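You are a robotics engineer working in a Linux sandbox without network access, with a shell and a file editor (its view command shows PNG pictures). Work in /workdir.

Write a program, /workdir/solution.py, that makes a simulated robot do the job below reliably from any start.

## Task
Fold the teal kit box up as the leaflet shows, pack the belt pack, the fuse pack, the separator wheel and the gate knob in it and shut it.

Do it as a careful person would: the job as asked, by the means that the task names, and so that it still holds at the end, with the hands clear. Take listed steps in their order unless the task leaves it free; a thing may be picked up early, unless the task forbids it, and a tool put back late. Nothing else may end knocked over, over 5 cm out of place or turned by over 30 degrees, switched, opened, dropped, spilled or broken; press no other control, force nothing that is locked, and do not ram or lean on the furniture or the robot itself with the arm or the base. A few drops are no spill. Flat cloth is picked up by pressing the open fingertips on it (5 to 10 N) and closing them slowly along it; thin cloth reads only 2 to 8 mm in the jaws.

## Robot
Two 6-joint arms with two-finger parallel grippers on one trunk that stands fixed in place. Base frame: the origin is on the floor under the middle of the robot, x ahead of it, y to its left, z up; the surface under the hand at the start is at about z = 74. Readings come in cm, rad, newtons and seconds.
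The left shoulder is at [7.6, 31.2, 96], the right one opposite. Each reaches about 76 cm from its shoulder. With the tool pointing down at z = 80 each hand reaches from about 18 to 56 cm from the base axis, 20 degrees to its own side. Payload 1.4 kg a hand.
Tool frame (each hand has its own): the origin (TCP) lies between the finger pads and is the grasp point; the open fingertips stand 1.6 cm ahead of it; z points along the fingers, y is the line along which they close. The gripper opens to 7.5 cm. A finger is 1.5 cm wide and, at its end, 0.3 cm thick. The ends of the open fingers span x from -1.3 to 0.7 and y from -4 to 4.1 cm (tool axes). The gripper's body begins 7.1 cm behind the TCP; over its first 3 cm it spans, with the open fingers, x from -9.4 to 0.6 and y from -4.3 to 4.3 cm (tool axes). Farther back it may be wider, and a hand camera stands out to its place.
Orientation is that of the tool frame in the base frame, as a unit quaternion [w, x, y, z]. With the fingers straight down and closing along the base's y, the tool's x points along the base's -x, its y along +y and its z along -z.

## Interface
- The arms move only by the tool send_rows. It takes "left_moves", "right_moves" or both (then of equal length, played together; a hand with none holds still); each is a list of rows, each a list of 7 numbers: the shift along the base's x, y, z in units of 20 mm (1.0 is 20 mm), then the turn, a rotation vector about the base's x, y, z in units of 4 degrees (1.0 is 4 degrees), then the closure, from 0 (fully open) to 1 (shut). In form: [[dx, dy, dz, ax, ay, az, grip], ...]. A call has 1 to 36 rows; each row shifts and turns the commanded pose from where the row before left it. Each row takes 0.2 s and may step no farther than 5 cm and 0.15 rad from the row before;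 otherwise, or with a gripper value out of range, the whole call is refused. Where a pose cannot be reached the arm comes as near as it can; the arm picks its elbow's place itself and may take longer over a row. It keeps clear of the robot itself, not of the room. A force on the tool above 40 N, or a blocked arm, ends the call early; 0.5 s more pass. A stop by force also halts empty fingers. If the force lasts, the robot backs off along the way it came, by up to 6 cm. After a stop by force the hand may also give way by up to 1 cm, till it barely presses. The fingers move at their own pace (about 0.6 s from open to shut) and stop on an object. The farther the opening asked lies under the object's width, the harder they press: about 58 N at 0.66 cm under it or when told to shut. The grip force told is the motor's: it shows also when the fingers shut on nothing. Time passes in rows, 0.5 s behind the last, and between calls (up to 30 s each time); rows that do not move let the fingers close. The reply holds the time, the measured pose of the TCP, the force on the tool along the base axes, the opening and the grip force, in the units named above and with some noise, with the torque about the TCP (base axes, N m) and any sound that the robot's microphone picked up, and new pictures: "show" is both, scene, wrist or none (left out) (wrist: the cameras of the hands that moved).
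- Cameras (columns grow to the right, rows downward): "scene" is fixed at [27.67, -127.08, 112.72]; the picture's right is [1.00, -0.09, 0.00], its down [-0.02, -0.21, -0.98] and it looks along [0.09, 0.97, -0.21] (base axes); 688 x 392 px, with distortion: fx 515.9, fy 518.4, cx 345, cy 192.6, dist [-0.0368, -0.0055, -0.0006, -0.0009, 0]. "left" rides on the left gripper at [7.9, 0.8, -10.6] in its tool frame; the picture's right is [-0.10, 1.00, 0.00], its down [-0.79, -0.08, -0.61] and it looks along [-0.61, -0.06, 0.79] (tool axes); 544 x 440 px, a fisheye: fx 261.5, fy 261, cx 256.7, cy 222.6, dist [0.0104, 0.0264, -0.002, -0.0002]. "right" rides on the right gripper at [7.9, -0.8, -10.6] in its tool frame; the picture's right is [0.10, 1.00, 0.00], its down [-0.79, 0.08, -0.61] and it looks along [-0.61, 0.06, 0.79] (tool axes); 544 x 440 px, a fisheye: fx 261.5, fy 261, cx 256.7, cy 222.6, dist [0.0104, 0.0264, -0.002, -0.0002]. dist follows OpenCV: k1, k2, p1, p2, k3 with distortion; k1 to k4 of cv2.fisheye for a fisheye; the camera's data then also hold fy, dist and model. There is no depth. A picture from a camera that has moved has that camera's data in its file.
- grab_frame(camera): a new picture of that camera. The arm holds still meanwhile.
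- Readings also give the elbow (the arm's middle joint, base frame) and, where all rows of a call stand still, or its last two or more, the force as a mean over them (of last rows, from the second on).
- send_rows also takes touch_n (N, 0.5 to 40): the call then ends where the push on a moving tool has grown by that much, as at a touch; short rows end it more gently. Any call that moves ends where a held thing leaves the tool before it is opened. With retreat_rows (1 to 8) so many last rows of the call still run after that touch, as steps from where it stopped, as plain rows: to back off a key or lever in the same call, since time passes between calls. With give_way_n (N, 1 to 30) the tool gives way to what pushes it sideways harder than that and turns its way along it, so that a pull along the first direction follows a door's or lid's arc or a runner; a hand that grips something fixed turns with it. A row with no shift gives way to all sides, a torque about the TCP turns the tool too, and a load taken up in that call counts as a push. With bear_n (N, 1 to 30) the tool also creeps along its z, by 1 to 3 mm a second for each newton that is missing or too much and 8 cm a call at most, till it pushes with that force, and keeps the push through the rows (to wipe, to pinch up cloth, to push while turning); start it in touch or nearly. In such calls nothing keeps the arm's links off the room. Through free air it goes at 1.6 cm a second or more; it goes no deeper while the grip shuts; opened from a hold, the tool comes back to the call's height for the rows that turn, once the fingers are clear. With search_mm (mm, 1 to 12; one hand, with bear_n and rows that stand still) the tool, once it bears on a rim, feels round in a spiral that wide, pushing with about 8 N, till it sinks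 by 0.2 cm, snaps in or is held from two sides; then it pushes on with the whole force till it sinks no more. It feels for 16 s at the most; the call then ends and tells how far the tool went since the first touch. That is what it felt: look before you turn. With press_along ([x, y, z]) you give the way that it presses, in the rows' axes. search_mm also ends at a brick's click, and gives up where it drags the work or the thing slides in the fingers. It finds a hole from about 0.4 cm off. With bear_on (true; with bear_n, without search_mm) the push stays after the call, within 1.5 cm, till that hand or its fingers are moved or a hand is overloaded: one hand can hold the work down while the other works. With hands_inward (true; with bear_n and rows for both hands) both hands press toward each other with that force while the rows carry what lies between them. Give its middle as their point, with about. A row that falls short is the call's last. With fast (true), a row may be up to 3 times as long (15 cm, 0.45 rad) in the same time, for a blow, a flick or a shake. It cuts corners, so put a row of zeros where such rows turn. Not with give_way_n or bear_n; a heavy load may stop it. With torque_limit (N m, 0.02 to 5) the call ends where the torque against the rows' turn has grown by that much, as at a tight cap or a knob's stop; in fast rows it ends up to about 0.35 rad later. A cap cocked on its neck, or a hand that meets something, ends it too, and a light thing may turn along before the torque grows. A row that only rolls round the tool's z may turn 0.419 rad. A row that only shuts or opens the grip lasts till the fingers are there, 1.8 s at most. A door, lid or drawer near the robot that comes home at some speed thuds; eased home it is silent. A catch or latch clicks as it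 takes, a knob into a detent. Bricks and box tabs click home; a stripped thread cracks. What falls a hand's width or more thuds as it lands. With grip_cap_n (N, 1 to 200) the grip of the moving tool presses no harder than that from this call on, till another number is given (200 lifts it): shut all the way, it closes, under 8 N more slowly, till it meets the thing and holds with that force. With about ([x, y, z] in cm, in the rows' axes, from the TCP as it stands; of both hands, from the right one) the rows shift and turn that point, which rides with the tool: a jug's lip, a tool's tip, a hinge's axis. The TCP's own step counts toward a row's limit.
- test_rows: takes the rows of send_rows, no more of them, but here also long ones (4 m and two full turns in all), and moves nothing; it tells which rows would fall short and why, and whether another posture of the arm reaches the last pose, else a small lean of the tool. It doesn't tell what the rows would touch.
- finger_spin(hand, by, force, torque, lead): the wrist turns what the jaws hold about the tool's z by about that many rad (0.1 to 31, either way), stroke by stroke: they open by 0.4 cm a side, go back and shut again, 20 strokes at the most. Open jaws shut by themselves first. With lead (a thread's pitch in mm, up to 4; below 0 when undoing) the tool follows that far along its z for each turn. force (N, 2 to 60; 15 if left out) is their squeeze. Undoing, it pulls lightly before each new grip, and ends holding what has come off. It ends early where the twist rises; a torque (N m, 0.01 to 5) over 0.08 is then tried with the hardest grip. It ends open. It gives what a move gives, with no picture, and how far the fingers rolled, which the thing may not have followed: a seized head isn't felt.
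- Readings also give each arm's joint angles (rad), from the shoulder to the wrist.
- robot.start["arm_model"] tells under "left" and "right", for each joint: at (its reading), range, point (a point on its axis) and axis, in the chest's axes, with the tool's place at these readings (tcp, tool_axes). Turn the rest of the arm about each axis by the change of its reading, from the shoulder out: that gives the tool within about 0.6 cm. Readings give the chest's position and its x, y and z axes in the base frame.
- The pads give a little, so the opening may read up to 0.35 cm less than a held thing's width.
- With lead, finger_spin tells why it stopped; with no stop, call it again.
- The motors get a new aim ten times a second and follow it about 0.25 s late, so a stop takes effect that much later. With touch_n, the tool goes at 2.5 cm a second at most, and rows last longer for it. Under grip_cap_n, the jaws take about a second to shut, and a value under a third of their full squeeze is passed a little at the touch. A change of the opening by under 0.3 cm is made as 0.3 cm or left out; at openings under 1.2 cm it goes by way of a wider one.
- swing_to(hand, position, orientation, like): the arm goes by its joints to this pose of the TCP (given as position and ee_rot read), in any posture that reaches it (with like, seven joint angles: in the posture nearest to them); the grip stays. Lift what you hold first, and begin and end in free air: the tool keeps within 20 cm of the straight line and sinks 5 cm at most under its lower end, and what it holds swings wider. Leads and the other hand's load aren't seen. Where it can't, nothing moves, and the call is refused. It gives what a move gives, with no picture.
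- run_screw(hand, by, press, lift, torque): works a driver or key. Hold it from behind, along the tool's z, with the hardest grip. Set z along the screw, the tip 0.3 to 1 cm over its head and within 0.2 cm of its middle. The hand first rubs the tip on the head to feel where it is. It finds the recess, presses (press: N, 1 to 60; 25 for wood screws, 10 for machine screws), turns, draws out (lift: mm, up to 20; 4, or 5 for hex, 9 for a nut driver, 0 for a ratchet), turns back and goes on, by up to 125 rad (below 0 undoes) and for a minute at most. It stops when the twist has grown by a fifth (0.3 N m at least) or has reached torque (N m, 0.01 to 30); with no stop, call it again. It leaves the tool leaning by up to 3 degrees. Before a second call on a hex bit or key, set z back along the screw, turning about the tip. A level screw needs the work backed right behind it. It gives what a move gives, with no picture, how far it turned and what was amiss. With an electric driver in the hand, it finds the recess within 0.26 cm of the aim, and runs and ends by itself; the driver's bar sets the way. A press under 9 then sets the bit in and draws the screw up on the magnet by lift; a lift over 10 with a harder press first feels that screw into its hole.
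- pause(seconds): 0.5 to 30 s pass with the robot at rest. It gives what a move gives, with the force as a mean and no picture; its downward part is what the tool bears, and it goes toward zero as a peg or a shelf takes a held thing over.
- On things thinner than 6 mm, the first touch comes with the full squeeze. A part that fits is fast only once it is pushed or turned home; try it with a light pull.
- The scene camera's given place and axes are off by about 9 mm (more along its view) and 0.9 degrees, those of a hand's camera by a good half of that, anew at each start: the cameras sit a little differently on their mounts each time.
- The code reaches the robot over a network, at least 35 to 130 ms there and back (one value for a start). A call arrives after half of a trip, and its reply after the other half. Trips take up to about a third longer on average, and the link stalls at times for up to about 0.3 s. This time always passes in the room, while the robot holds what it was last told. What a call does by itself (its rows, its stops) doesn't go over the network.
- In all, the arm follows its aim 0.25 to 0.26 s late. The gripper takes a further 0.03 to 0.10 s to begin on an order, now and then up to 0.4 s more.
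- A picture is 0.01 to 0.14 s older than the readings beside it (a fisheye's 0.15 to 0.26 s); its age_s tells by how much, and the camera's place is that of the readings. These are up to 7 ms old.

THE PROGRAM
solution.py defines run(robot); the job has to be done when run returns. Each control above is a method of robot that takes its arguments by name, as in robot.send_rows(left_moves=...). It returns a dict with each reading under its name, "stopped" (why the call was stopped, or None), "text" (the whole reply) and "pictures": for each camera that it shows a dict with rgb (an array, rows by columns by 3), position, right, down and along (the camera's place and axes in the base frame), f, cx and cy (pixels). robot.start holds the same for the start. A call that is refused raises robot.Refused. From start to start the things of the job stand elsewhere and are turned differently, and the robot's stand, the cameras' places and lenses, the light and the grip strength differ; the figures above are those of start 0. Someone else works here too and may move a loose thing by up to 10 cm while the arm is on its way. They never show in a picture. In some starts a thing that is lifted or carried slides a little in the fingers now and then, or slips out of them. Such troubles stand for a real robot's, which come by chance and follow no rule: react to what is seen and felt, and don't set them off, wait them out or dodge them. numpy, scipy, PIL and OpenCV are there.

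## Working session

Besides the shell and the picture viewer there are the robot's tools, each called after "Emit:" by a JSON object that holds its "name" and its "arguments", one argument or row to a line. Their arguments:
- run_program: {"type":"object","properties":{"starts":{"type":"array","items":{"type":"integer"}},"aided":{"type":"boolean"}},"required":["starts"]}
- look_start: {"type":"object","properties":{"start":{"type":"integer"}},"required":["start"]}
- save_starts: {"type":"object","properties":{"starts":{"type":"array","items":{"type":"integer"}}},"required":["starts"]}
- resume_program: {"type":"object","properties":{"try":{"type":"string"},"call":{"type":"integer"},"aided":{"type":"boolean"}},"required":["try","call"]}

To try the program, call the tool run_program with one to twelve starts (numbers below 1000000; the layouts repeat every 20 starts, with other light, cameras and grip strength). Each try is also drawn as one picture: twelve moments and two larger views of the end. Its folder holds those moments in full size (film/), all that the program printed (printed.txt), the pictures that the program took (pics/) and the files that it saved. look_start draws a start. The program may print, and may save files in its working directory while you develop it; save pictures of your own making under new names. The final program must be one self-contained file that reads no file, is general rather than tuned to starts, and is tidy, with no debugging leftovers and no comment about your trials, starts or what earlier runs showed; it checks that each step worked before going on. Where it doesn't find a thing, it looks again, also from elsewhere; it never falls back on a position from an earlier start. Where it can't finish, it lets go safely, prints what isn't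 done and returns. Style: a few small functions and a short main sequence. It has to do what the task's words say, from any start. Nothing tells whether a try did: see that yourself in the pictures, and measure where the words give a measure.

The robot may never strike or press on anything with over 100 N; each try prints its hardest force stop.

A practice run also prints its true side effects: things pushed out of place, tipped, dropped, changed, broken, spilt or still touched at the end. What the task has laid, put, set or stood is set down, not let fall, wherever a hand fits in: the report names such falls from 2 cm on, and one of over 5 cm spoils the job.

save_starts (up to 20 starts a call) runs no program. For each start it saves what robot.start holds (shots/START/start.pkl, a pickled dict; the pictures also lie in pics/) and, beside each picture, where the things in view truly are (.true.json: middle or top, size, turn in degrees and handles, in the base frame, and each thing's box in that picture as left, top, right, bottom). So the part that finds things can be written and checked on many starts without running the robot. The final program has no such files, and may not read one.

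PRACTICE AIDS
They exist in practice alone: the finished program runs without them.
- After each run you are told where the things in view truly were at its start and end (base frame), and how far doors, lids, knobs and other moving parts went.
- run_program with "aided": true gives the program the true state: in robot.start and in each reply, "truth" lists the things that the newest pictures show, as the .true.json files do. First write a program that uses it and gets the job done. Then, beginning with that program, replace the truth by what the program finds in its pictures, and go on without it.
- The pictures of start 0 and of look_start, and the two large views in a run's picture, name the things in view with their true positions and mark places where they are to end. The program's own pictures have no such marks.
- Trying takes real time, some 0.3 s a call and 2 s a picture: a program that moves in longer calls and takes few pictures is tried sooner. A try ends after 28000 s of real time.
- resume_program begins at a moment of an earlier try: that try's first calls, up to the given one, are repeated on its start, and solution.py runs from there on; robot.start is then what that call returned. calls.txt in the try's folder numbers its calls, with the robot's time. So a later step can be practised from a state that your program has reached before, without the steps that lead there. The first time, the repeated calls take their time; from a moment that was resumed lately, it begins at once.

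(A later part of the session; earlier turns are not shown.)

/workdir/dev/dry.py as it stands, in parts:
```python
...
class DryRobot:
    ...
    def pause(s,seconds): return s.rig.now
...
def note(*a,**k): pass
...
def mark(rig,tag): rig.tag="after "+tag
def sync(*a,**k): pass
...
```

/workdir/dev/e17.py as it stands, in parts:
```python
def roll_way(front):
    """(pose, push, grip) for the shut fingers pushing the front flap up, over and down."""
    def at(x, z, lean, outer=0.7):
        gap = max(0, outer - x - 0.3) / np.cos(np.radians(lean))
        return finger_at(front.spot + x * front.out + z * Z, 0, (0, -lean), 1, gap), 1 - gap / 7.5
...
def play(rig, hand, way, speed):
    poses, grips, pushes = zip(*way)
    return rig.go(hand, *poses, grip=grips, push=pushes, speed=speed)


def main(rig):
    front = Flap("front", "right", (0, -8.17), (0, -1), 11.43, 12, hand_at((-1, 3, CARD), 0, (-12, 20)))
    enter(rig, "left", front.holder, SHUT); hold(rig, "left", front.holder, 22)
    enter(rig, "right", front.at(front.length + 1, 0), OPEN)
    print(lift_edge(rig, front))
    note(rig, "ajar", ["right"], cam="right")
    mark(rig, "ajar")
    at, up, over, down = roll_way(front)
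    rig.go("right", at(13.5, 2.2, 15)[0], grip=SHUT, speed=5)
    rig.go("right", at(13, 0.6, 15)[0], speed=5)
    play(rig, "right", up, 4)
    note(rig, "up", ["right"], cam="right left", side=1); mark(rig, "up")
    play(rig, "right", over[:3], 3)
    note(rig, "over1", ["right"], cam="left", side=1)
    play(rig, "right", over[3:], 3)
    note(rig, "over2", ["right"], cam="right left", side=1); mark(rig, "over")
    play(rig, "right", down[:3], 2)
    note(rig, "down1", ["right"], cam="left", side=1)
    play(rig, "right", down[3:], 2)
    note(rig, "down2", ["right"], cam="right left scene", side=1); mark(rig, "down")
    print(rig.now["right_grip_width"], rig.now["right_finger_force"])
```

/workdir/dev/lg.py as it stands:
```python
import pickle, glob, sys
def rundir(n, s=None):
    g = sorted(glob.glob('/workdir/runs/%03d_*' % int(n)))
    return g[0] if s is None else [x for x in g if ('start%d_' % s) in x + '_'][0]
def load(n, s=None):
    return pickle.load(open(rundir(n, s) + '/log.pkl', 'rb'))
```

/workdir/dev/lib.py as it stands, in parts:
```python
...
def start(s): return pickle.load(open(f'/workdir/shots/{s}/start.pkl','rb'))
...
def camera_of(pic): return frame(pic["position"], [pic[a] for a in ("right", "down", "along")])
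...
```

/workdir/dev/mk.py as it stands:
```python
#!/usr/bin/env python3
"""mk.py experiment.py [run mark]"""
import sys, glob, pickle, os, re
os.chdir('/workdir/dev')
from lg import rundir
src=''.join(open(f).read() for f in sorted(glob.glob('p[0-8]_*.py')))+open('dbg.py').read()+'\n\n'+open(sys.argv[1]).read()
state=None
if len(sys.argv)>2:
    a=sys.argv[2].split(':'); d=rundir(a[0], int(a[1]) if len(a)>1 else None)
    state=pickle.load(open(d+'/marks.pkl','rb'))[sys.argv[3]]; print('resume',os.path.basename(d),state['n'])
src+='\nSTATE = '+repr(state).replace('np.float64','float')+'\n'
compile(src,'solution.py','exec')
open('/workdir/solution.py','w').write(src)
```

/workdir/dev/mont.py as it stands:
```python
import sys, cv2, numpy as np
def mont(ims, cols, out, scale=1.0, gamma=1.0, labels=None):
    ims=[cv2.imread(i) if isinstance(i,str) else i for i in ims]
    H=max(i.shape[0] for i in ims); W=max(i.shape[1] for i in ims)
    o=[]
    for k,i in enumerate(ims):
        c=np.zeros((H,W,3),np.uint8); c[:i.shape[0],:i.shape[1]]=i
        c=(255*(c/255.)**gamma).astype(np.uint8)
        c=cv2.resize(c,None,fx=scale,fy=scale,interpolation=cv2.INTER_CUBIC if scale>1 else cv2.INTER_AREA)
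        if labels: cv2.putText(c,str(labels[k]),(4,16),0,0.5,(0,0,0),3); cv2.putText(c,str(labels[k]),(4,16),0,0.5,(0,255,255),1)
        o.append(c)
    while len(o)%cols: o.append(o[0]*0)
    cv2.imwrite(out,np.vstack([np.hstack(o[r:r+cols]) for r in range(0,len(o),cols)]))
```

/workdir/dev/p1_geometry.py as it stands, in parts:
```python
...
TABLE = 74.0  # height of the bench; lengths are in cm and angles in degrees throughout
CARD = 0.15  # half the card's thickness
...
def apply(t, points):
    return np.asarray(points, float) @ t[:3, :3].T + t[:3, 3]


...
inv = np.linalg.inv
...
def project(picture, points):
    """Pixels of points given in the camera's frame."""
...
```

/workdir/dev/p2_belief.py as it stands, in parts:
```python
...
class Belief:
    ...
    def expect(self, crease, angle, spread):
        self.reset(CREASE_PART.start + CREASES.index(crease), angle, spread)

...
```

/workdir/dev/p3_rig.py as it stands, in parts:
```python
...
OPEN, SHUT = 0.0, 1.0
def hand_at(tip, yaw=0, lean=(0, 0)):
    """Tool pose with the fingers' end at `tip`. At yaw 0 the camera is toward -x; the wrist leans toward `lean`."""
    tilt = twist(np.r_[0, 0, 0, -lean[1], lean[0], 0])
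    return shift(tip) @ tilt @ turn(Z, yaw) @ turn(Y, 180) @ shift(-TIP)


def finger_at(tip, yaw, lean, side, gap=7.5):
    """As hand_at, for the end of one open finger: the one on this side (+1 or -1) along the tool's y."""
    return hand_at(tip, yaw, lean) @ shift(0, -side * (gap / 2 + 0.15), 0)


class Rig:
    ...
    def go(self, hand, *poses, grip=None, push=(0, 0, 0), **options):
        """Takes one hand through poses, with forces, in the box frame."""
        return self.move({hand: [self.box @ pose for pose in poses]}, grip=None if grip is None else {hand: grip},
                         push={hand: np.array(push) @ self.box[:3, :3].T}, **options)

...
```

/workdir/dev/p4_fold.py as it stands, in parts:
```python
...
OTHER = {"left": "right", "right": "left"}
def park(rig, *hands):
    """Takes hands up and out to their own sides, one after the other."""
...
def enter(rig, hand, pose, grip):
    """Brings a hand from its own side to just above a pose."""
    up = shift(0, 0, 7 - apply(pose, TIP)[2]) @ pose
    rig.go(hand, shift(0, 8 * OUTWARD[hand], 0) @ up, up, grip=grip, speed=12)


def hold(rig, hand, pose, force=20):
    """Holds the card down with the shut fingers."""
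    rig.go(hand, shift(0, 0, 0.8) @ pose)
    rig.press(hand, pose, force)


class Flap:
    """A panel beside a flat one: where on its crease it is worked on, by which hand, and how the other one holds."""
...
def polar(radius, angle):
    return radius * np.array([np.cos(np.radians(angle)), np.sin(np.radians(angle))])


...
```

```bash
cd /workdir/dev; sed -i 's/    rig.go("right", at(13.5, 2.2, 15)\[0\], grip=SHUT, speed=5)/    rig.go("right", front.at(13, 6), speed=6)\n    rig.go("right", at(13.5, 6, 15)[0], grip=SHUT, speed=6)/' e17.py; ./dry.py e17.py 31 ears | tail -3 && ./mk.py e17.py 31 ears
```

```text
True
0.9300000000000008 0.1
calls 19
resume 031_start7 139
```

Emit:
{"name": "resume_program", "arguments": {
  "try": "031_start7",
  "call": 139,
  "aided": true
}}

```text
start 7: the program ran to its end; ended at 289 s after 30 calls; force stops 0; side effects: kit box is still touched; picture: runs/032_start7/film.png
truly, at the start (base frame, cm): teal kit box middle [33.8, -2.8, 74.1], turned 13.0 degrees; belt pack middle [61.7, 39.8, 74.9], turned -46.0 degrees; teal kit box inside top [33.7, -2.6, 74.3], turned 13.0 degrees; fuse pack middle [41.7, 32.3, 74.8], turned -117.0 degrees; separator wheel middle [29.7, -37.4, 74.9], turned 55.0 degrees; gate knob middle [45.6, -39.8, 75.0], turned 88.0 degrees; teal kit box back wall middle [31.3, 7.9, 74.1], turned to -0.0 degrees (shut 90.0, open 0.0); teal kit box lid middle [29.0, 18.0, 74.1], turned to 0.0 degrees (shut 90.0, open 0.0); teal kit box front wall middle [36.2, -13.4, 74.1], turned to -0.0 degrees (shut 90.0, open 0.0); teal kit box wall top middle [36.9, -16.4, 74.1], turned to -0.0 degrees (shut 90.0, open 0.0); teal kit box left front ear middle [24.1, -16.0, 74.1], turned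 to -0.0 degrees (shut 90.0, open 0.0); teal kit box right lid wing middle [39.9, 20.9, 74.1], turned to 0.0 degrees (shut 90.0, open 0.0); teal kit box inner wall middle [37.6, -19.4, 74.1], turned to -0.0 degrees (shut 90.0, open 0.0); teal kit box right back ear middle [43.4, 10.5, 74.1], turned to 0.0 degrees (shut 90.0, open 0.0); teal kit box left lid wing middle [17.9, 15.8, 74.1], turned to 0.0 degrees (shut 90.0, open 0.0); teal kit box left side middle [21.7, -5.6, 74.1], turned to 0.0 degrees (shut 90.0, open 0.0)
truly, at the end (base frame, cm): teal kit box middle [40.7, -12.0, 74.1], turned -2.0 degrees; belt pack middle [61.7, 39.8, 74.9], turned -46.0 degrees; teal kit box inside top [40.7, -11.8, 74.3], turned -2.0 degrees; fuse pack middle [41.7, 32.3, 74.8], turned -117.0 degrees; separator wheel middle [29.7, -37.4, 74.9], turned 55.0 degrees; gate knob middle [45.6, -39.8, 75.0], turned 88.0 degrees; teal kit box front wall middle [40.2, -22.9, 74.1], turned to -0.0 degrees (shut 90.0, open 0.0); teal kit box back wall middle [41.1, -1.1, 74.1], turned to 0.1 degrees (shut 90.0, open 0.0); teal kit box left back ear middle [33.6, -3.3, 77.5], turned to 78.4 degrees (shut 90.0, open 0.0); teal kit box right front ear middle [47.7, -20.5, 77.4], turned to 82.5 degrees (shut 90.0, open 0.0); teal kit box left front ear middle [32.9, -19.8, 77.5], turned to 83.4 degrees (shut 90.0, open 0.0); teal kit box wall top middle [40.1, -26.0, 74.2], turned to 13.7 degrees (shut 90.0, open 0.0); teal kit box left side middle [30.4, -11.6, 76.8], turned to 77.5 degrees (shut 90.0, open 0.0); teal kit box right back ear middle [48.3, -4.2, 77.4], turned to 83.9 degrees (shut 90.0, open 0.0); teal kit box inner wall middle [39.9, -29.0, 74.9], turned to -1.6 degrees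 (shut 90.0, open 0.0); teal kit box right side middle [50.9, -12.4, 76.9], turned to 78.4 degrees (shut 90.0, open 0.0)
truly, parts that move: teal kit box back wall turns from 90 (shut) to 0 (open) degrees: -0 at the start, -1.8 to 0.1 on the way, 0.1 at the end; teal kit box lid turns from 90 (shut) to 0 (open) degrees: 0 at the start, 0 to 0 on the way, -0 at the end; teal kit box front wall turns from 90 (shut) to 0 (open) degrees: -0 at the start, -0 to 4.8 on the way, -0 at the end; teal kit box wall top turns from 90 (shut) to 0 (open) degrees: -0 at the start, -0 to 13.7 on the way, 13.7 at the end; teal kit box left front ear turns from 90 (shut) to 0 (open) degrees: -0 at the start, -1.2 to 164.6 on the way, 83.4 at the end; teal kit box right lid wing turns from 90 (shut) to 0 (open) degrees: 0 at the start, 0 to 0.3 on the way, 0.3 at the end; teal kit box inner wall turns from 90 (shut) to 0 (open) degrees: -0 at the start, -1.6 to 4.6 on the way, -1.6 at the end; teal kit box right back ear turns from 90 (shut) to 0 (open) degrees: 0 at the start, -1.1 to 167.2 on the way, 83.9 at the end
147 down       r [ -0.  -21.   -0.1] off [-0.  -0.2  0.3] tilt [-0.  0.] F [ 2.  0. 10.]
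148 edge       r [  0.  -19.3   2. ] off [ 0.   0.2 -0.1] tilt [ 1. -0.] F [-1. -8. -1.]
149 lifted     r [  0.2 -12.3   8.8] off [0.2 3.2 0. ] tilt [ 9. -1.] F [ 1. -0. -2.] | ri=14 nefrea=83 in=-2 fabaea=84 newi=1 nesi=78 fafrea=82 fasi=78 nebaea=78 ([40.7, -12.0, 74.1], -2.0, 0)
False
151 ajar       r [ -0.1 -16.    3.6] off [-0.1  0.2  0.3] tilt [1. 0.] F [-1.  0.  2.] | ri=14 nefrea=83 in=-2 fabaea=84 newi=1 nesi=78 fafrea=82 fasi=78 nebaea=78 ([40.7, -12.0, 74.1], -2.0, 0)
MARK ajar 152
156 up         r [-0.3 -7.4  9.9] off [-0.3  0.8  0.1] tilt [3. 0.] F [ 1. -0. -3.] | ri=14 nefrea=83 in=-2 fabaea=84 newi=1 nesi=78 fafrea=82 fasi=78 nebaea=78 ([40.7, -12.0, 74.1], -2.0, 0)
MARK up 158
159 over1      r [ 0.1 -3.8  9.3] off [0.1 1.  0.4] tilt [ 3. -1.] F [ 0. -0.  2.] | ri=14 nefrea=83 in=-2 fabaea=84 newi=1 nesi=78 fafrea=82 fasi=78 nebaea=78 ([40.7, -12.0, 74.1], -2.0, 0)
161 over2      r [-0.1 -4.   5.6] off [-0.1 -0.4 -0.3] tilt [-1. -0.] F [-3.  0.  2.] | ri=14 nefrea=83 in=-2 fabaea=84 newi=1 nesi=78 fafrea=82 fasi=78 nebaea=78 ([40.7, -12.0, 74.1], -2.0, 0)
MARK over 163
164 down1      r [ 0.  -4.5  3.2] off [ 0.  -0.2 -0.1] tilt [ 0. -1.] F [-4. -1.  1.] | ri=14 nefrea=83 in=-2 fabaea=84 newi=1 nesi=78 fafrea=82 fasi=78 nebaea=78 ([40.7, -12.0, 74.1], -2.0, 0)
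166 down2      r [-0.1 -6.8  2.2] off [-0.1  0.1  0.1] tilt [1. 0.] F [ 1. -0.  1.] | ri=14 nefrea=83 in=-2 fabaea=84 newi=1 nesi=78 fafrea=82 fasi=78 nebaea=78 ([40.7, -12.0, 74.1], -2.0, 0)
MARK down 169
0.99 0.1
```

```bash
cd /workdir/dev; python3 - <<'EOF'
s=open('e17.py').read()
a=s.index('    enter(rig, "left", front.holder'); b=s.index('    at, up, over, down = roll_way(front)')
s=s[:a]+s[b:]
s=s.replace('''    rig.go("right", at(13, 0.6, 15)[0], speed=5)
    play(rig, "right", up, 4)
''','''    rig.go("right", at(13, 0.2, 15)[0], speed=5)
    rig.go("right", at(11.3, 0.2, 15)[0], push=-3 * front.out, speed=3)
    note(rig, "under", ["right"], cam="right", side=1)
    play(rig, "right", up[:2], 4)
    note(rig, "up1", ["right"], cam="left", side=1)
    play(rig, "right", up[2:4], 4)
    note(rig, "up2", ["right"], cam="left", side=1)
    play(rig, "right", up[4:], 4)
''')
open('e18.py','w').write(s)
EOF
./dry.py e18.py 32 ajar | tail -3 && ./mk.py e18.py 32 ajar
```

```text
0.9300000000000008 0.1
calls 11
resume 032_start7 152
```

Emit:
{"name": "resume_program", "arguments": {
  "try": "032_start7",
  "call": 152,
  "aided": true
}}

```text
start 7: the program ran to its end; ended at 292 s after 23 calls; force stops 2, the hardest at 47 N; side effects: kit box is still touched; kit box front is still touched; kit box roll is still touched; kit box inner is still touched; picture: runs/033_start7/film.png
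truly, at the start (base frame, cm): teal kit box middle [33.8, -2.8, 74.1], turned 13.0 degrees; belt pack middle [61.7, 39.8, 74.9], turned -46.0 degrees; teal kit box inside top [33.7, -2.6, 74.3], turned 13.0 degrees; fuse pack middle [41.7, 32.3, 74.8], turned -117.0 degrees; separator wheel middle [29.7, -37.4, 74.9], turned 55.0 degrees; gate knob middle [45.6, -39.8, 75.0], turned 88.0 degrees; teal kit box back wall middle [31.3, 7.9, 74.1], turned to -0.0 degrees (shut 90.0, open 0.0); teal kit box lid middle [29.0, 18.0, 74.1], turned to 0.0 degrees (shut 90.0, open 0.0); teal kit box front wall middle [36.2, -13.4, 74.1], turned to -0.0 degrees (shut 90.0, open 0.0); teal kit box wall top middle [36.9, -16.4, 74.1], turned to -0.0 degrees (shut 90.0, open 0.0); teal kit box left front ear middle [24.1, -16.0, 74.1], turned to -0.0 degrees (shut 90.0, open 0.0); teal kit box right lid wing middle [39.9, 20.9, 74.1], turned to 0.0 degrees (shut 90.0, open 0.0); teal kit box inner wall middle [37.6, -19.4, 74.1], turned to -0.0 degrees (shut 90.0, open 0.0); teal kit box right back ear middle [43.4, 10.5, 74.1], turned to 0.0 degrees (shut 90.0, open 0.0); teal kit box left lid wing middle [17.9, 15.8, 74.1], turned to 0.0 degrees (shut 90.0, open 0.0); teal kit box left side middle [21.7, -5.6, 74.1], turned to 0.0 degrees (shut 90.0, open 0.0)
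truly, at the end (base frame, cm): teal kit box middle [40.7, -12.0, 74.1], turned -2.0 degrees; belt pack middle [61.7, 39.8, 74.9], turned -46.0 degrees; teal kit box inside top [40.7, -11.8, 74.3], turned -2.0 degrees; fuse pack middle [41.7, 32.3, 74.8], turned -117.0 degrees; separator wheel middle [29.7, -37.4, 74.9], turned 55.0 degrees; gate knob middle [45.6, -39.8, 75.0], turned 88.0 degrees; teal kit box wall top middle [40.3, -19.8, 80.0], turned to 24.8 degrees (shut 90.0, open 0.0); teal kit box inner wall middle [40.5, -17.0, 80.0], turned to 68.9 degrees (shut 90.0, open 0.0); teal kit box front wall middle [40.3, -20.1, 76.9], turned to 91.6 degrees (shut 90.0, open 0.0); teal kit box back wall middle [41.1, -1.1, 74.2], turned to 0.1 degrees (shut 90.0, open 0.0); teal kit box left back ear middle [33.7, -3.3, 77.4], turned to 78.4 degrees (shut 90.0, open 0.0); teal kit box right front ear middle [47.6, -19.7, 77.4], turned to 98.1 degrees (shut 90.0, open 0.0); teal kit box left front ear middle [33.1, -19.1, 77.4], turned to 98.1 degrees (shut 90.0, open 0.0); teal kit box left side middle [30.5, -11.6, 76.9], turned to 79.9 degrees (shut 90.0, open 0.0); teal kit box right back ear middle [48.2, -4.2, 77.4], turned to 83.9 degrees (shut 90.0, open 0.0); teal kit box right side middle [50.8, -12.4, 76.9], turned to 79.9 degrees (shut 90.0, open 0.0)
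truly, parts that move: teal kit box back wall turns from 90 (shut) to 0 (open) degrees: -0 at the start, -0 to 0.1 on the way, 0.1 at the end; teal kit box lid turns from 90 (shut) to 0 (open) degrees: 0 at the start, 0 to 0 on the way, -0 at the end; teal kit box front wall turns from 90 (shut) to 0 (open) degrees: -0 at the start, -0 to 91.9 on the way, 91.6 at the end; teal kit box wall top turns from 90 (shut) to 0 (open) degrees: -0 at the start, -0 to 39.8 on the way, 24.8 at the end; teal kit box left front ear turns from 90 (shut) to 0 (open) degrees: -0 at the start, -0 to 99 on the way, 98.1 at the end; teal kit box right lid wing turns from 90 (shut) to 0 (open) degrees: 0 at the start, 0 to 0 on the way, 0 at the end; teal kit box inner wall turns from 90 (shut) to 0 (open) degrees: -0 at the start, -1.6 to 69.4 on the way, 68.9 at the end; teal kit box right back ear turns from 90 (shut) to 0 (open) degrees: 0 at the start, 0 to 83.9 on the way, 83.9 at the end
156 under      r [ -0.3 -19.2   0.3] off [-0.3  0.2  0.1] tilt [2. 1.] F [ 3. -5. -0.] | ri=13 nefrea=83 in=-2 fabaea=84 newi=1 nesi=78 fafrea=82 fasi=78 nebaea=78 ([40.7, -12.0, 74.1], -2.0, 0)
158 up1        r [ -0.4 -17.6   4.6] off [-0.4  0.3 -0.2] tilt [1. 1.] F [-0. -3. -2.] | fr=11 ri=30 nefrea=83 in=7 fabaea=84 newi=1 nesi=78 fafrea=82 fasi=78 nebaea=78 ([40.7, -12.0, 74.1], -2.0, 0)
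160 up2        r [ -0.3 -13.2   8.4] off [-0.3  0.1 -0.2] tilt [1. 0.] F [-0. -4. -2.] | fr=36 ri=40 nefrea=83 in=11 fabaea=84 newi=1 nesi=78 fafrea=82 fasi=78 nebaea=78 ([40.7, -12.0, 74.1], -2.0, 0)
162 up         r [-0.3 -8.2  9.7] off [-0.3  0.3  0. ] tilt [1. 0.] F [ 5. -2.  1.] | fr=72 ri=35 nefrea=85 in=8 fabaea=84 newi=1 nesi=77 fafrea=85 fasi=78 nebaea=78 ([40.7, -12.0, 74.1], -2.0, 0)
MARK up 164
165 over1      r [-0.2 -4.2  9.2] off [-0.2  0.9  0.6] tilt [4. 0.] F [-2. -1.  5.] | fr=92 ri=36 nefrea=99 in=13 fabaea=84 newi=1 nesi=78 fafrea=98 fasi=78 nebaea=78 ([40.7, -12.0, 74.1], -2.0, 0)
167 over2      r [-0.3 -3.6  6.7] off [-0.3  0.3  1.2] tilt [2. 1.] F [-1. -4. 25.] | fr=92 ri=31 nefrea=99 in=48 fabaea=84 newi=1 nesi=79 fafrea=98 fasi=79 nebaea=78 ([40.7, -12.0, 74.1], -2.0, 0)
MARK over 169
   ! 170 ['stopped in row 7 (right hand): the force on the tool passed its limit at 43 N (the readings are from after the stop); the commanded pose is now the me']
170 down1      r [-0.3 -4.5  6.4] off [0. 0. 0.] tilt [0. 0.] F [ 4. -1. 15.] | fr=92 ri=28 nefrea=99 in=57 fabaea=84 newi=1 nesi=79 fafrea=99 fasi=79 nebaea=78 ([40.7, -12.0, 74.1], -2.0, 0)
   ! 172 ['stopped in row 8 (right hand): the force on the tool passed its limit at 47 N (the readings are from after the stop); the commanded pose is now the me']
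172 down2      r [-0.3 -5.2  6. ] off [0. 0. 0.] tilt [0. 0.] F [ 3. -2. 15.] | fr=92 ri=25 nefrea=98 in=69 fabaea=84 newi=1 nesi=80 fafrea=98 fasi=80 nebaea=78 ([40.7, -12.0, 74.1], -2.0, 0)
MARK down 175
2.88 5.3
```

```bash
cd /workdir/dev; cat > e19.py <<'EOF'
def rebend(rig, flap, angle, waits):
    hand, length, radius = flap.hand, flap.length, flap.length - 1.7
    helper = OTHER[hand]
    for h in "right", "left":
        if h == helper:
            enter(rig, h, flap.holder, SHUT); hold(rig, h, flap.holder)
        else:
            enter(rig, h, flap.at(2.5, 0), OPEN)
    for wait in waits:
        rig.go(hand, flap.at(2.5, 7), flap.at(2.5, 3.6), grip=OPEN, speed=6)
        way = []
        for a in np.linspace(75, angle + 4, 6):
            gap, normal = np.interp(a, (75, 120), (6.5, 3)), polar(1, a + 90)
            way.append((flap.at(*polar(radius, a) - 0.25 * normal, gap, np.interp(a, (75, 120), (2, 10))),
                        3.5 * (normal[0] * flap.out + normal[1] * Z), 1 - gap / 7.5))
        poses, pushes, grips = zip(*way)
        rig.go(hand, *poses, poses[-1], push=[*pushes, 2.5 * pushes[-1]], grip=[*grips, grips[-1]], speed=4)
        for w in wait:
            rig.now = rig.robot.pause(seconds=w)
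        note(rig, "bent", [hand], side=flap.side, cam=hand)
        rig.go(hand, *poses[-2:0:-1], flap.at(2, radius + 0.3, 3), flap.at(2, length + 1.5, 3), speed=6)
        note(rig, "free %s" % (wait,), [hand], side=flap.side, cam=hand)
    rig.now = rig.robot.pause(seconds=20)
    note(rig, "later", [hand], side=flap.side, cam=hand)
    park(rig, "left", "right")


def main(rig):
    sync(rig)
    near = Flap("near side", "left", (-9.65, 0.5), (-1, 0), 5.5, 6, hand_at((1.5, -5.5, CARD), 60, (10, -28)))
    rebend(rig, near, 145, [(0.5,), (30,), (30, 30)])
    far = Flap("far side", "right", (9.65, -1), (1, 0), 5.5, 9, hand_at((-1.5, 3, CARD), -110, (-20, 22)))
    rebend(rig, far, 145, [(30,)])
    sync(rig); mark(rig, "sides")
EOF
./dry.py e19.py 30 near | grep -v " | " && ./mk.py e19.py 30 near
```

```text
calls 26
resume 030_start7 89
```

Emit:
{"name": "resume_program", "arguments": {
  "try": "030_start7",
  "call": 89,
  "aided": true
}}

```text
start 7: the program ran to its end; ended at 396 s after 49 calls; force stops 0; side effects: none; picture: runs/034_start7/film.png
truly, at the start (base frame, cm): teal kit box middle [33.8, -2.8, 74.1], turned 13.0 degrees; belt pack middle [61.7, 39.8, 74.9], turned -46.0 degrees; teal kit box inside top [33.7, -2.6, 74.3], turned 13.0 degrees; fuse pack middle [41.7, 32.3, 74.8], turned -117.0 degrees; separator wheel middle [29.7, -37.4, 74.9], turned 55.0 degrees; gate knob middle [45.6, -39.8, 75.0], turned 88.0 degrees; teal kit box back wall middle [31.3, 7.9, 74.1], turned to -0.0 degrees (shut 90.0, open 0.0); teal kit box lid middle [29.0, 18.0, 74.1], turned to 0.0 degrees (shut 90.0, open 0.0); teal kit box front wall middle [36.2, -13.4, 74.1], turned to -0.0 degrees (shut 90.0, open 0.0); teal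 kit box wall top middle [36.9, -16.4, 74.1], turned to -0.0 degrees (shut 90.0, open 0.0); teal kit box left front ear middle [24.1, -16.0, 74.1], turned to -0.0 degrees (shut 90.0, open 0.0); teal kit box right lid wing middle [39.9, 20.9, 74.1], turned to 0.0 degrees (shut 90.0, open 0.0); teal kit box inner wall middle [37.6, -19.4, 74.1], turned to -0.0 degrees (shut 90.0, open 0.0); teal kit box right back ear middle [43.4, 10.5, 74.1], turned to 0.0 degrees (shut 90.0, open 0.0); teal kit box left lid wing middle [17.9, 15.8, 74.1], turned to 0.0 degrees (shut 90.0, open 0.0); teal kit box left side middle [21.7, -5.6, 74.1], turned to 0.0 degrees (shut 90.0, open 0.0)
truly, at the end (base frame, cm): teal kit box middle [40.3, -11.6, 74.1], turned -1.0 degrees; belt pack middle [61.7, 39.8, 74.9], turned -46.0 degrees; teal kit box inside top [40.3, -11.5, 74.3], turned -1.0 degrees; fuse pack middle [41.7, 32.3, 74.8], turned -117.0 degrees; separator wheel middle [29.7, -37.4, 74.9], turned 55.0 degrees; gate knob middle [45.6, -39.8, 75.0], turned 88.0 degrees; teal kit box left front ear middle [29.7, -22.1, 76.9], turned to -11.4 degrees (shut 90.0, open 0.0); teal kit box wall top middle [40.0, -25.7, 74.2], turned to -0.0 degrees (shut 90.0, open 0.0); teal kit box inner wall middle [39.9, -28.7, 74.2], turned to -0.0 degrees (shut 90.0, open 0.0); teal kit box front wall middle [40.1, -22.6, 74.2], turned to 0.0 degrees (shut 90.0, open 0.0); teal kit box lid flap middle [41.1, 19.6, 74.2], turned to 0.1 degrees (shut 90.0, open 0.0); teal kit box left side middle [30.5, -11.4, 76.9], turned to 86.4 degrees (shut 90.0, open 0.0); teal kit box right front ear middle [50.6, -22.5, 76.9], turned to -15.9 degrees (shut 90.0, open 0.0); teal kit box left lid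 wing middle [29.5, 10.3, 74.2], turned to 0.6 degrees (shut 90.0, open 0.0); teal kit box lid middle [40.8, 9.7, 74.2], turned to -0.0 degrees (shut 90.0, open 0.0); teal kit box right side middle [50.1, -11.9, 76.9], turned to 88.1 degrees (shut 90.0, open 0.0)
truly, parts that move: teal kit box back wall turns from 90 (shut) to 0 (open) degrees: -0 at the start, -0 to 0.1 on the way, 0 at the end; teal kit box lid turns from 90 (shut) to 0 (open) degrees: 0 at the start, -0.1 to 0 on the way, -0 at the end; teal kit box front wall turns from 90 (shut) to 0 (open) degrees: -0 at the start, -0 to 0.1 on the way, 0 at the end; teal kit box wall top turns from 90 (shut) to 0 (open) degrees: -0 at the start, -0 to -0 on the way, -0 at the end; teal kit box left front ear turns from 90 (shut) to 0 (open) degrees: -0 at the start, -24.8 to -0 on the way, -11.4 at the end; teal kit box right lid wing turns from 90 (shut) to 0 (open) degrees: 0 at the start, 0 to 0 on the way, 0 at the end; teal kit box inner wall turns from 90 (shut) to 0 (open) degrees: -0 at the start, -0 to -0 on the way, -0 at the end; teal kit box right back ear turns from 90 (shut) to 0 (open) degrees: 0 at the start, -32.3 to 0 on the way, -15.9 at the end
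100 bent       l [-6.5  0.8  2.1] off [ 0.   0.3 -0. ] tilt [ 0. -0.] F [-4. -1. 11.] | nefrea=-16 fabaea=-1 newi=1 nesi=142 fafrea=-1 fasi=81 nebaea=-16 ([40.5, -11.9, 74.1], -1.0, 0)
102 free (0.5,) l [-11.4   0.4   6.7] off [ 0.3 -0.1 -0.3] tilt [-0. -1.] F [ 1.  0. -2.] | nefrea=-3 fabaea=-1 newi=1 nesi=83 fafrea=-1 fasi=81 nebaea=-3 ([40.5, -11.9, 74.1], -1.0, 0)
106 bent       l [-6.3  0.7  2.1] off [ 0.2  0.2 -0.1] tilt [ 0. -1.] F [-4.  1.  9.] | nefrea=-24 fabaea=-1 newi=1 nesi=145 fafrea=-1 fasi=81 nebaea=-24 ([40.6, -11.9, 74.1], -1.0, 0)
108 free (30,) l [-11.4   0.4   6.6] off [ 0.2 -0.1 -0.4] tilt [ 0. -1.] F [ 0.  0. -2.] | nefrea=-11 fabaea=-1 newi=1 nesi=86 fafrea=-1 fasi=81 nebaea=-11 ([40.6, -11.9, 74.1], -1.0, 0)
113 bent       l [-6.4  0.8  2. ] off [ 0.2  0.3 -0.2] tilt [ 1. -0.] F [-3. -1.  7.] | nefrea=-25 fabaea=-1 newi=1 nesi=145 fafrea=-1 fasi=81 nebaea=-25 ([40.6, -11.9, 74.1], -1.0, 0)
115 free (30, 30) l [-11.3   0.4   6.6] off [ 0.3 -0.1 -0.4] tilt [ 0. -1.] F [ 0. -1. -2.] | nefrea=-12 fabaea=-1 newi=1 nesi=87 fafrea=-1 fasi=81 nebaea=-11 ([40.6, -11.9, 74.1], -1.0, 0)
117 later      l [-11.4   0.4   6.8] off [ 0.3 -0.1 -0.2] tilt [ 0. -1.] F [ 1. -2. -1.] | nefrea=-12 fabaea=-1 newi=1 nesi=87 fafrea=-1 fasi=81 nebaea=-11 ([40.6, -11.9, 74.1], -1.0, 0)
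128 bent       r [ 6.1 -1.1  2.3] off [-0.5 -0.1  0.1] tilt [-0.  1.] F [ 3. -1. 10.] | nefrea=-11 fabaea=-32 newi=1 nesi=86 fafrea=-32 fasi=148 nebaea=-11 ([40.6, -11.9, 74.1], -1.0, 0)
130 free (30,) r [11.7 -0.8  6.7] off [ 0.   0.2 -0.3] tilt [0. 0.] F [ 2. -1. -2.] | nefrea=-11 fabaea=-16 newi=1 nesi=86 fafrea=-16 fasi=88 nebaea=-11 ([40.6, -11.9, 74.1], -1.0, 0)
132 later      r [11.7 -0.9  6.9] off [-0.   0.1 -0.1] tilt [0. 0.] F [3. 1. 0.] | nefrea=-11 fabaea=-16 newi=1 nesi=86 fafrea=-16 fasi=88 nebaea=-11 ([40.7, -12.0, 74.1], -1.0, 0)
MARK sides 138
```

```bash
cd /workdir/dev; cat > e20.py <<'EOF'
def play(rig, hand, way, speed):
    poses, grips, pushes = zip(*way)
    return rig.go(hand, *poses, grip=grips, push=pushes, speed=speed)


def fold_ear(rig, side, end):
    s, e = {"near": -1, "far": 1}[side], {"front": -1, "back": 1}[end]
    hand, name = ("right" if e < 0 else "left"), f"{side} {end} ear"

    def at(inner, outer, along, z=3.0, push=0):
        """The fingers' faces so far inside the wall, and their leading edge so far beyond the crease."""
        gap = inner - outer
        pose = hand_at((s * (9.65 - outer - gap / 2), e * (7.8 + along + 1.9), z), -90 * e, (-12 * (s > 0 and e > 0), 22 * e))
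        return pose, 1 - gap / 7.5, -e * push * Y

    play(rig, hand, [at(-3, -3, 2.8, 7.5)], 10)
    play(rig, hand, [at(-3, -3, 2.8), at(-1.5, -1.5, 2.8), at(0, -1.5, 2.8), at(1.5, -1.5, 2.6), at(2.6, -1.5, 2), at(3.3, -1.5, 1, push=1.5), at(3.5, -1.5, 0, push=1.5)], 4)
    note(rig, "ear 90", [hand], cam=hand)
    play(rig, hand, [at(3.5, -1.2, -1.5, push=1.5), at(3.2, -0.8, -3, push=1.5), at(2.2, -0.3, -4, push=1), at(1.1, -0.15, -4.2)], 3)
    note(rig, "ear peak", [hand], cam=hand)
    play(rig, hand, [at(i, -0.15, -4.2) for i in (2.5, 4, 5.5, 7.35)] + [at(8.2, 0.7, -4.2), at(7, -0.5, -4.2), at(7, -0.5, -4.2, 7.5)], 3)
    note(rig, "ear free", [hand], cam=hand)
    rig.belief.expect(name, 85, 8)


def main(rig):
    holder = hand_at((-1, -4, CARD), 0, (-12, -22))
    enter(rig, "right", holder, SHUT); hold(rig, "right", holder, 12)
    enter(rig, "left", hand_at((11, 12, 8), -90, (-12, 22)), SHUT)
    for side in "far", "near":
        fold_ear(rig, side, "back")
    park(rig, "left", "right"); sync(rig); mark(rig, "back")
    holder = hand_at((-1, 3.5, CARD), 0, (-12, 20))
    enter(rig, "left", holder, SHUT); hold(rig, "left", holder, 12)
    enter(rig, "right", hand_at((11, -12, 8), 90, (0, -22)), SHUT)
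    for side in "far", "near":
        fold_ear(rig, side, "front")
    park(rig, "right", "left"); sync(rig); mark(rig, "ears")
EOF
./dry.py e20.py 34 sides | grep -v " | " && ./mk.py e20.py 34 sides
```

```text
after back main:37>fold_ear:21>play:3 rows 21 {'apart': (2.3, 20, 'pose', 82, 2)}
after back main:37>fold_ear:21>play:3 rows 21 {'apart': (2.3, 8, 'pose', 15, 50)}
calls 30
resume 034_start7 138
```

```bash
cd /workdir/dev; sed -i 's/hand_at((-1, 3.5, CARD), 0, (-12, 20))/hand_at((-1.3, 4.2, CARD), 0, (-12, 20))/' e20.py; ./dry.py e20.py 34 sides | grep -v " | " && ./mk.py e20.py 34 sides
```

```text
calls 30
resume 034_start7 138
```

Emit:
{"name": "resume_program", "arguments": {
  "try": "034_start7",
  "call": 138,
  "aided": true
}}

```text
start 7: the program ran to its end; ended at 487 s after 48 calls; force stops 0; side effects: none; picture: runs/035_start7/film.png
truly, at the start (base frame, cm): teal kit box middle [33.8, -2.8, 74.1], turned 13.0 degrees; belt pack middle [61.7, 39.8, 74.9], turned -46.0 degrees; teal kit box inside top [33.7, -2.6, 74.3], turned 13.0 degrees; fuse pack middle [41.7, 32.3, 74.8], turned -117.0 degrees; separator wheel middle [29.7, -37.4, 74.9], turned 55.0 degrees; gate knob middle [45.6, -39.8, 75.0], turned 88.0 degrees; teal kit box back wall middle [31.3, 7.9, 74.1], turned to -0.0 degrees (shut 90.0, open 0.0); teal kit box lid middle [29.0, 18.0, 74.1], turned to 0.0 degrees (shut 90.0, open 0.0); teal kit box front wall middle [36.2, -13.4, 74.1], turned to -0.0 degrees (shut 90.0, open 0.0); teal kit box wall top middle [36.9, -16.4, 74.1], turned to -0.0 degrees (shut 90.0, open 0.0); teal kit box left front ear middle [24.1, -16.0, 74.1], turned to -0.0 degrees (shut 90.0, open 0.0); teal kit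 box right lid wing middle [39.9, 20.9, 74.1], turned to 0.0 degrees (shut 90.0, open 0.0); teal kit box inner wall middle [37.6, -19.4, 74.1], turned to -0.0 degrees (shut 90.0, open 0.0); teal kit box right back ear middle [43.4, 10.5, 74.1], turned to 0.0 degrees (shut 90.0, open 0.0); teal kit box left lid wing middle [17.9, 15.8, 74.1], turned to 0.0 degrees (shut 90.0, open 0.0); teal kit box left side middle [21.7, -5.6, 74.1], turned to 0.0 degrees (shut 90.0, open 0.0)
truly, at the end (base frame, cm): teal kit box middle [42.3, -11.6, 74.1], turned -3.0 degrees; belt pack middle [61.7, 39.8, 74.9], turned -46.0 degrees; teal kit box inside top [42.3, -11.4, 74.3], turned -3.0 degrees; fuse pack middle [41.7, 32.3, 74.8], turned -117.0 degrees; separator wheel middle [29.7, -37.4, 74.9], turned 55.0 degrees; gate knob middle [45.6, -39.8, 75.0], turned 88.0 degrees; teal kit box left front ear middle [31.6, -21.7, 76.9], turned to -4.7 degrees (shut 90.0, open 0.0); teal kit box wall top middle [41.5, -25.6, 74.2], turned to 0.5 degrees (shut 90.0, open 0.0); teal kit box inner wall middle [41.3, -28.6, 74.3], turned to 0.3 degrees (shut 90.0, open 0.0); teal kit box front wall middle [41.7, -22.5, 74.2], turned to 0.6 degrees (shut 90.0, open 0.0); teal kit box lid flap middle [44.2, 19.6, 74.2], turned to 0.1 degrees (shut 90.0, open 0.0); teal kit box left side middle [32.5, -11.0, 76.9], turned to 86.6 degrees (shut 90.0, open 0.0); teal kit box left lid wing middle [32.3, 10.7, 74.2], turned to 0.6 degrees (shut 90.0, open 0.0); teal kit box right front ear middle [51.4, -22.9, 76.9], turned to -1.2 degrees (shut 90.0, open 0.0); teal kit box lid middle [43.6, 9.7, 74.2], turned to -0.0 degrees (shut 90.0, open 0.0); teal kit box right side middle [52.0,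 -12.2, 76.9], turned to 88.0 degrees (shut 90.0, open 0.0)
truly, parts that move: teal kit box back wall turns from 90 (shut) to 0 (open) degrees: -0 at the start, -6 to 1.4 on the way, 0.2 at the end; teal kit box lid turns from 90 (shut) to 0 (open) degrees: 0 at the start, -0.3 to 0 on the way, -0 at the end; teal kit box front wall turns from 90 (shut) to 0 (open) degrees: -0 at the start, -5.2 to 1.6 on the way, 0.6 at the end; teal kit box wall top turns from 90 (shut) to 0 (open) degrees: -0 at the start, -0 to 3.5 on the way, 0.5 at the end; teal kit box left front ear turns from 90 (shut) to 0 (open) degrees: -0 at the start, -24.8 to 15.4 on the way, -4.7 at the end; teal kit box right lid wing turns from 90 (shut) to 0 (open) degrees: 0 at the start, 0 to 0.2 on the way, 0.2 at the end; teal kit box inner wall turns from 90 (shut) to 0 (open) degrees: -0 at the start, -0 to 0.5 on the way, 0.3 at the end; teal kit box right back ear turns from 90 (shut) to 0 (open) degrees: 0 at the start, -32.3 to 9.6 on the way, -1.2 at the end
144 ear 90     l [10.2 10.2  3.6] off [1.6 0.5 0.6] tilt [ 1. -4.] F [-3.  7.  4.] | ba=-4 fr=2 nefrea=-11 fabaea=10 newi=1 nesi=86 fafrea=-16 fasi=117 nebaea=-11 ([40.3, -11.6, 74.3], -1.0, 1)
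146 ear peak   l [9.7 5.2 3.3] off [ 0.6 -0.3  0.3] tilt [-1. -2.] F [-7.  5.  1.] | fr=1 nefrea=-11 fabaea=1 newi=1 nesi=86 fafrea=-16 fasi=106 nebaea=-11 ([40.3, -11.6, 74.1], -1.0, 0)
148 ear free   l [6.6 5.6 6.9] off [ 0.2  0.1 -0.6] tilt [ 0. -1.] F [ 1. -1. -3.] | fr=1 nefrea=-11 fabaea=-1 newi=1 nesi=86 fafrea=-16 fasi=88 nebaea=-11 ([39.8, -11.3, 74.1], 1.0, 0)
151 ear 90     l [-11.2  11.8   2.7] off [-2.6  2.1 -0.3] tilt [5. 6.] F [-8. 11.  6.] | ba=-6 fr=2 nefrea=-11 fabaea=-1 newi=1 nesi=112 fafrea=-16 fasi=88 nebaea=18 ([39.8, -11.3, 74.4], 1.0, 2)
153 ear peak   l [-10.8   7.9   2.4] off [-1.6  2.4 -0.6] tilt [5. 3.] F [-2.  6.  2.] | ba=-2 fr=1 nefrea=-11 fabaea=-1 newi=1 nesi=105 fafrea=-16 fasi=88 nebaea=14 ([39.9, -11.3, 74.2], 1.0, 1)
155 ear free   l [-6.3  5.3  7.1] off [ 0.1 -0.2 -0.4] tilt [-0.  0.] F [ 0. -0. -3.] | nefrea=-12 fabaea=-1 newi=1 nesi=87 fafrea=-16 fasi=88 nebaea=-1 ([41.9, -11.8, 74.1], -5.0, 0)
MARK back 161
169 ear 90     r [ 10.5 -10.3   3.2] off [ 1.8 -0.6  0.2] tilt [-2. -4.] F [ 8. -3. -1.] | ba=1 fr=-4 ri=3 nefrea=-12 fabaea=-1 newi=1 nesi=87 fafrea=12 fasi=115 nebaea=-1 ([41.8, -11.8, 74.3], -5.0, 1)
171 ear peak   r [ 9.9 -5.5  3.3] off [0.7 0.  0.3] tilt [ 0. -1.] F [-5. -2.  1.] | ri=1 nefrea=-12 fabaea=-1 newi=1 nesi=87 fafrea=1 fasi=102 nebaea=-1 ([41.8, -11.8, 74.1], -6.0, 0)
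173 ear free   r [ 6.7 -5.7  7.3] off [ 0.3 -0.2 -0.2] tilt [-1. -0.] F [ 1.  0. -3.] | fr=1 ri=1 nefrea=-12 fabaea=-1 newi=1 nesi=86 fafrea=-1 fasi=88 nebaea=-1 ([41.3, -11.8, 74.1], -8.0, 0)
176 ear 90     r [-11.5 -11.3   3. ] off [-2.9 -1.6 -0. ] tilt [-3.  7.] F [-7. -6.  3.] | ba=1 fr=-5 ri=4 nefrea=15 fabaea=-1 newi=1 nesi=113 fafrea=-1 fasi=88 nebaea=-1 ([41.3, -11.8, 74.3], -8.0, 1)
178 ear peak   r [-10.   -6.2   2.9] off [-0.8 -0.7 -0.1] tilt [-1.  2.] F [ 2. -1.  0.] | ri=1 nefrea=2 fabaea=-1 newi=1 nesi=118 fafrea=-1 fasi=88 nebaea=-1 ([41.4, -11.8, 74.1], -7.0, 0)
180 ear free   r [-6.4 -5.3  7.5] off [-0.   0.2 -0. ] tilt [1. 0.] F [-0.  1. -3.] | fr=1 nefrea=-5 fabaea=-1 newi=1 nesi=87 fafrea=-1 fasi=88 nebaea=-5 ([42.4, -11.7, 74.1], -3.0, 0)
MARK ears 186
```

```bash
cd /workdir/dev; python3 - <<'EOF'
s=open('e20.py').read()
a=s.index('def fold_ear'); b=s.index('def main')
s=s[:a]+'''def fold_ear(rig, side, end):
    s, e = {"near": -1, "far": 1}[side], {"front": -1, "back": 1}[end]
    hand, name = ("right" if e < 0 else "left"), f"{side} {end} ear"
    reach = 12 * (s > 0 and e > 0)

    def at(inside, behind, z, gap=0, turned=0, push=0):
        """The inner finger's end so far inside the wall and so far behind the crease."""
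        lean = s * turned / 8 - reach * (1 - turned / 90), e * (22 + reach * turned / 90)
        pose = finger_at((s * (9.65 - inside), e * (7.8 - behind), z), e * (s * turned - 90), lean, -e * s, gap)
        return pose, 1 - gap / 7.5, -e * push * Y

    play(rig, hand, [at(-3, -4.2, 7.5, 0, 60)], 10)
    play(rig, hand, [at(-3, -4.2, 1, 0, 60)] + [at(*polar(4.6, a - 90), 1, 0, 60) for a in (-15, 10, 30, 50, 70)], 4)
    note(rig, "ear 70", [hand], cam=hand)
    play(rig, hand, [at(4.2, -1.6, 2.2, 2.5, 30, 1), at(3.8, -1.5, 3, 5, 0, 1.5)], 4)
    note(rig, "ear 90", [hand], cam=hand)
    play(rig, hand, [at(3.6, -0.4, 3, 4.7, 0, 1.5), at(3.3, 1.1, 3, 4, 0, 1.5), at(2.3, 2.1, 3, 2.5, 0, 1), at(1.25, 2.3, 3, 1.25)], 3)
    note(rig, "ear peak", [hand], cam=hand)
    play(rig, hand, [at(g, 2.3, 3, g) for g in (2.5, 4, 5.5, 7.5)] + [at(8.2, 2.3, 3, 7.5), at(7.1, 2.3, 3, 7.5), at(7.1, 2.3, 7.5, 7.5)], 3)
    note(rig, "ear free", [hand], cam=hand)
    rig.belief.expect(name, 85, 8)


'''+s[b:]
open('e21.py','w').write(s)
EOF
./dry.py e21.py 34 sides | grep -v " | " && ./mk.py e21.py 34 sides
```

```text
Traceback (most recent call last):
  File "/workdir/dev/./dry.py", line 57, in <module>
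    main(rig); print("calls",R.n)
    ~~~~^^^^^
  File "<string>", line 34, in main
  File "<string>", line 17, in fold_ear
  File "<string>", line 3, in play
  File "<string>", line 510, in go
  File "/workdir/dev/./dry.py", line 43, in move
    return Rig.move(s,paths,speed,**k)
           ~~~~~~~~^^^^^^^^^^^^^^^^^^^
  File "<string>", line 495, in move
  File "<string>", line 473, in aims
lib.Failed: a place is out of the left arm's reach
```

```bash
cd /workdir/dev; cat > t14.py <<'EOF'
from lib import *
ims=[]
k=3.2
xs=np.arange(95,5,-1/k); ys=np.arange(62,-62,-1/k)
gx,gy=np.meshgrid(xs,ys,indexing="ij"); grid=np.stack([gx,gy,np.full_like(gx,TABLE)],-1)
for s in range(20):
    S=start(s); pic=S["pictures"]["scene"]
    px=project(pic,apply(inv(camera_of(pic)),grid)).astype(np.float32)
    im=cv2.remap(pic["rgb"][...,::-1].copy(),px[...,0],px[...,1],cv2.INTER_LINEAR)
    for x in (20,40,60,80): cv2.line(im,(0,int((95-x)*k)),(999,int((95-x)*k)),(0,255,255) if x!=40 else (0,0,255),1)
    for y in (-40,-20,0,20,40): cv2.line(im,(int((62-y)*k),0),(int((62-y)*k),999),(0,255,255) if y else (0,0,255),1)
    ims.append(im)
mont(ims,4,'/tmp/a.png',labels=list(range(20)))
EOF
python3 t14.py
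```

```text
(no output)
```

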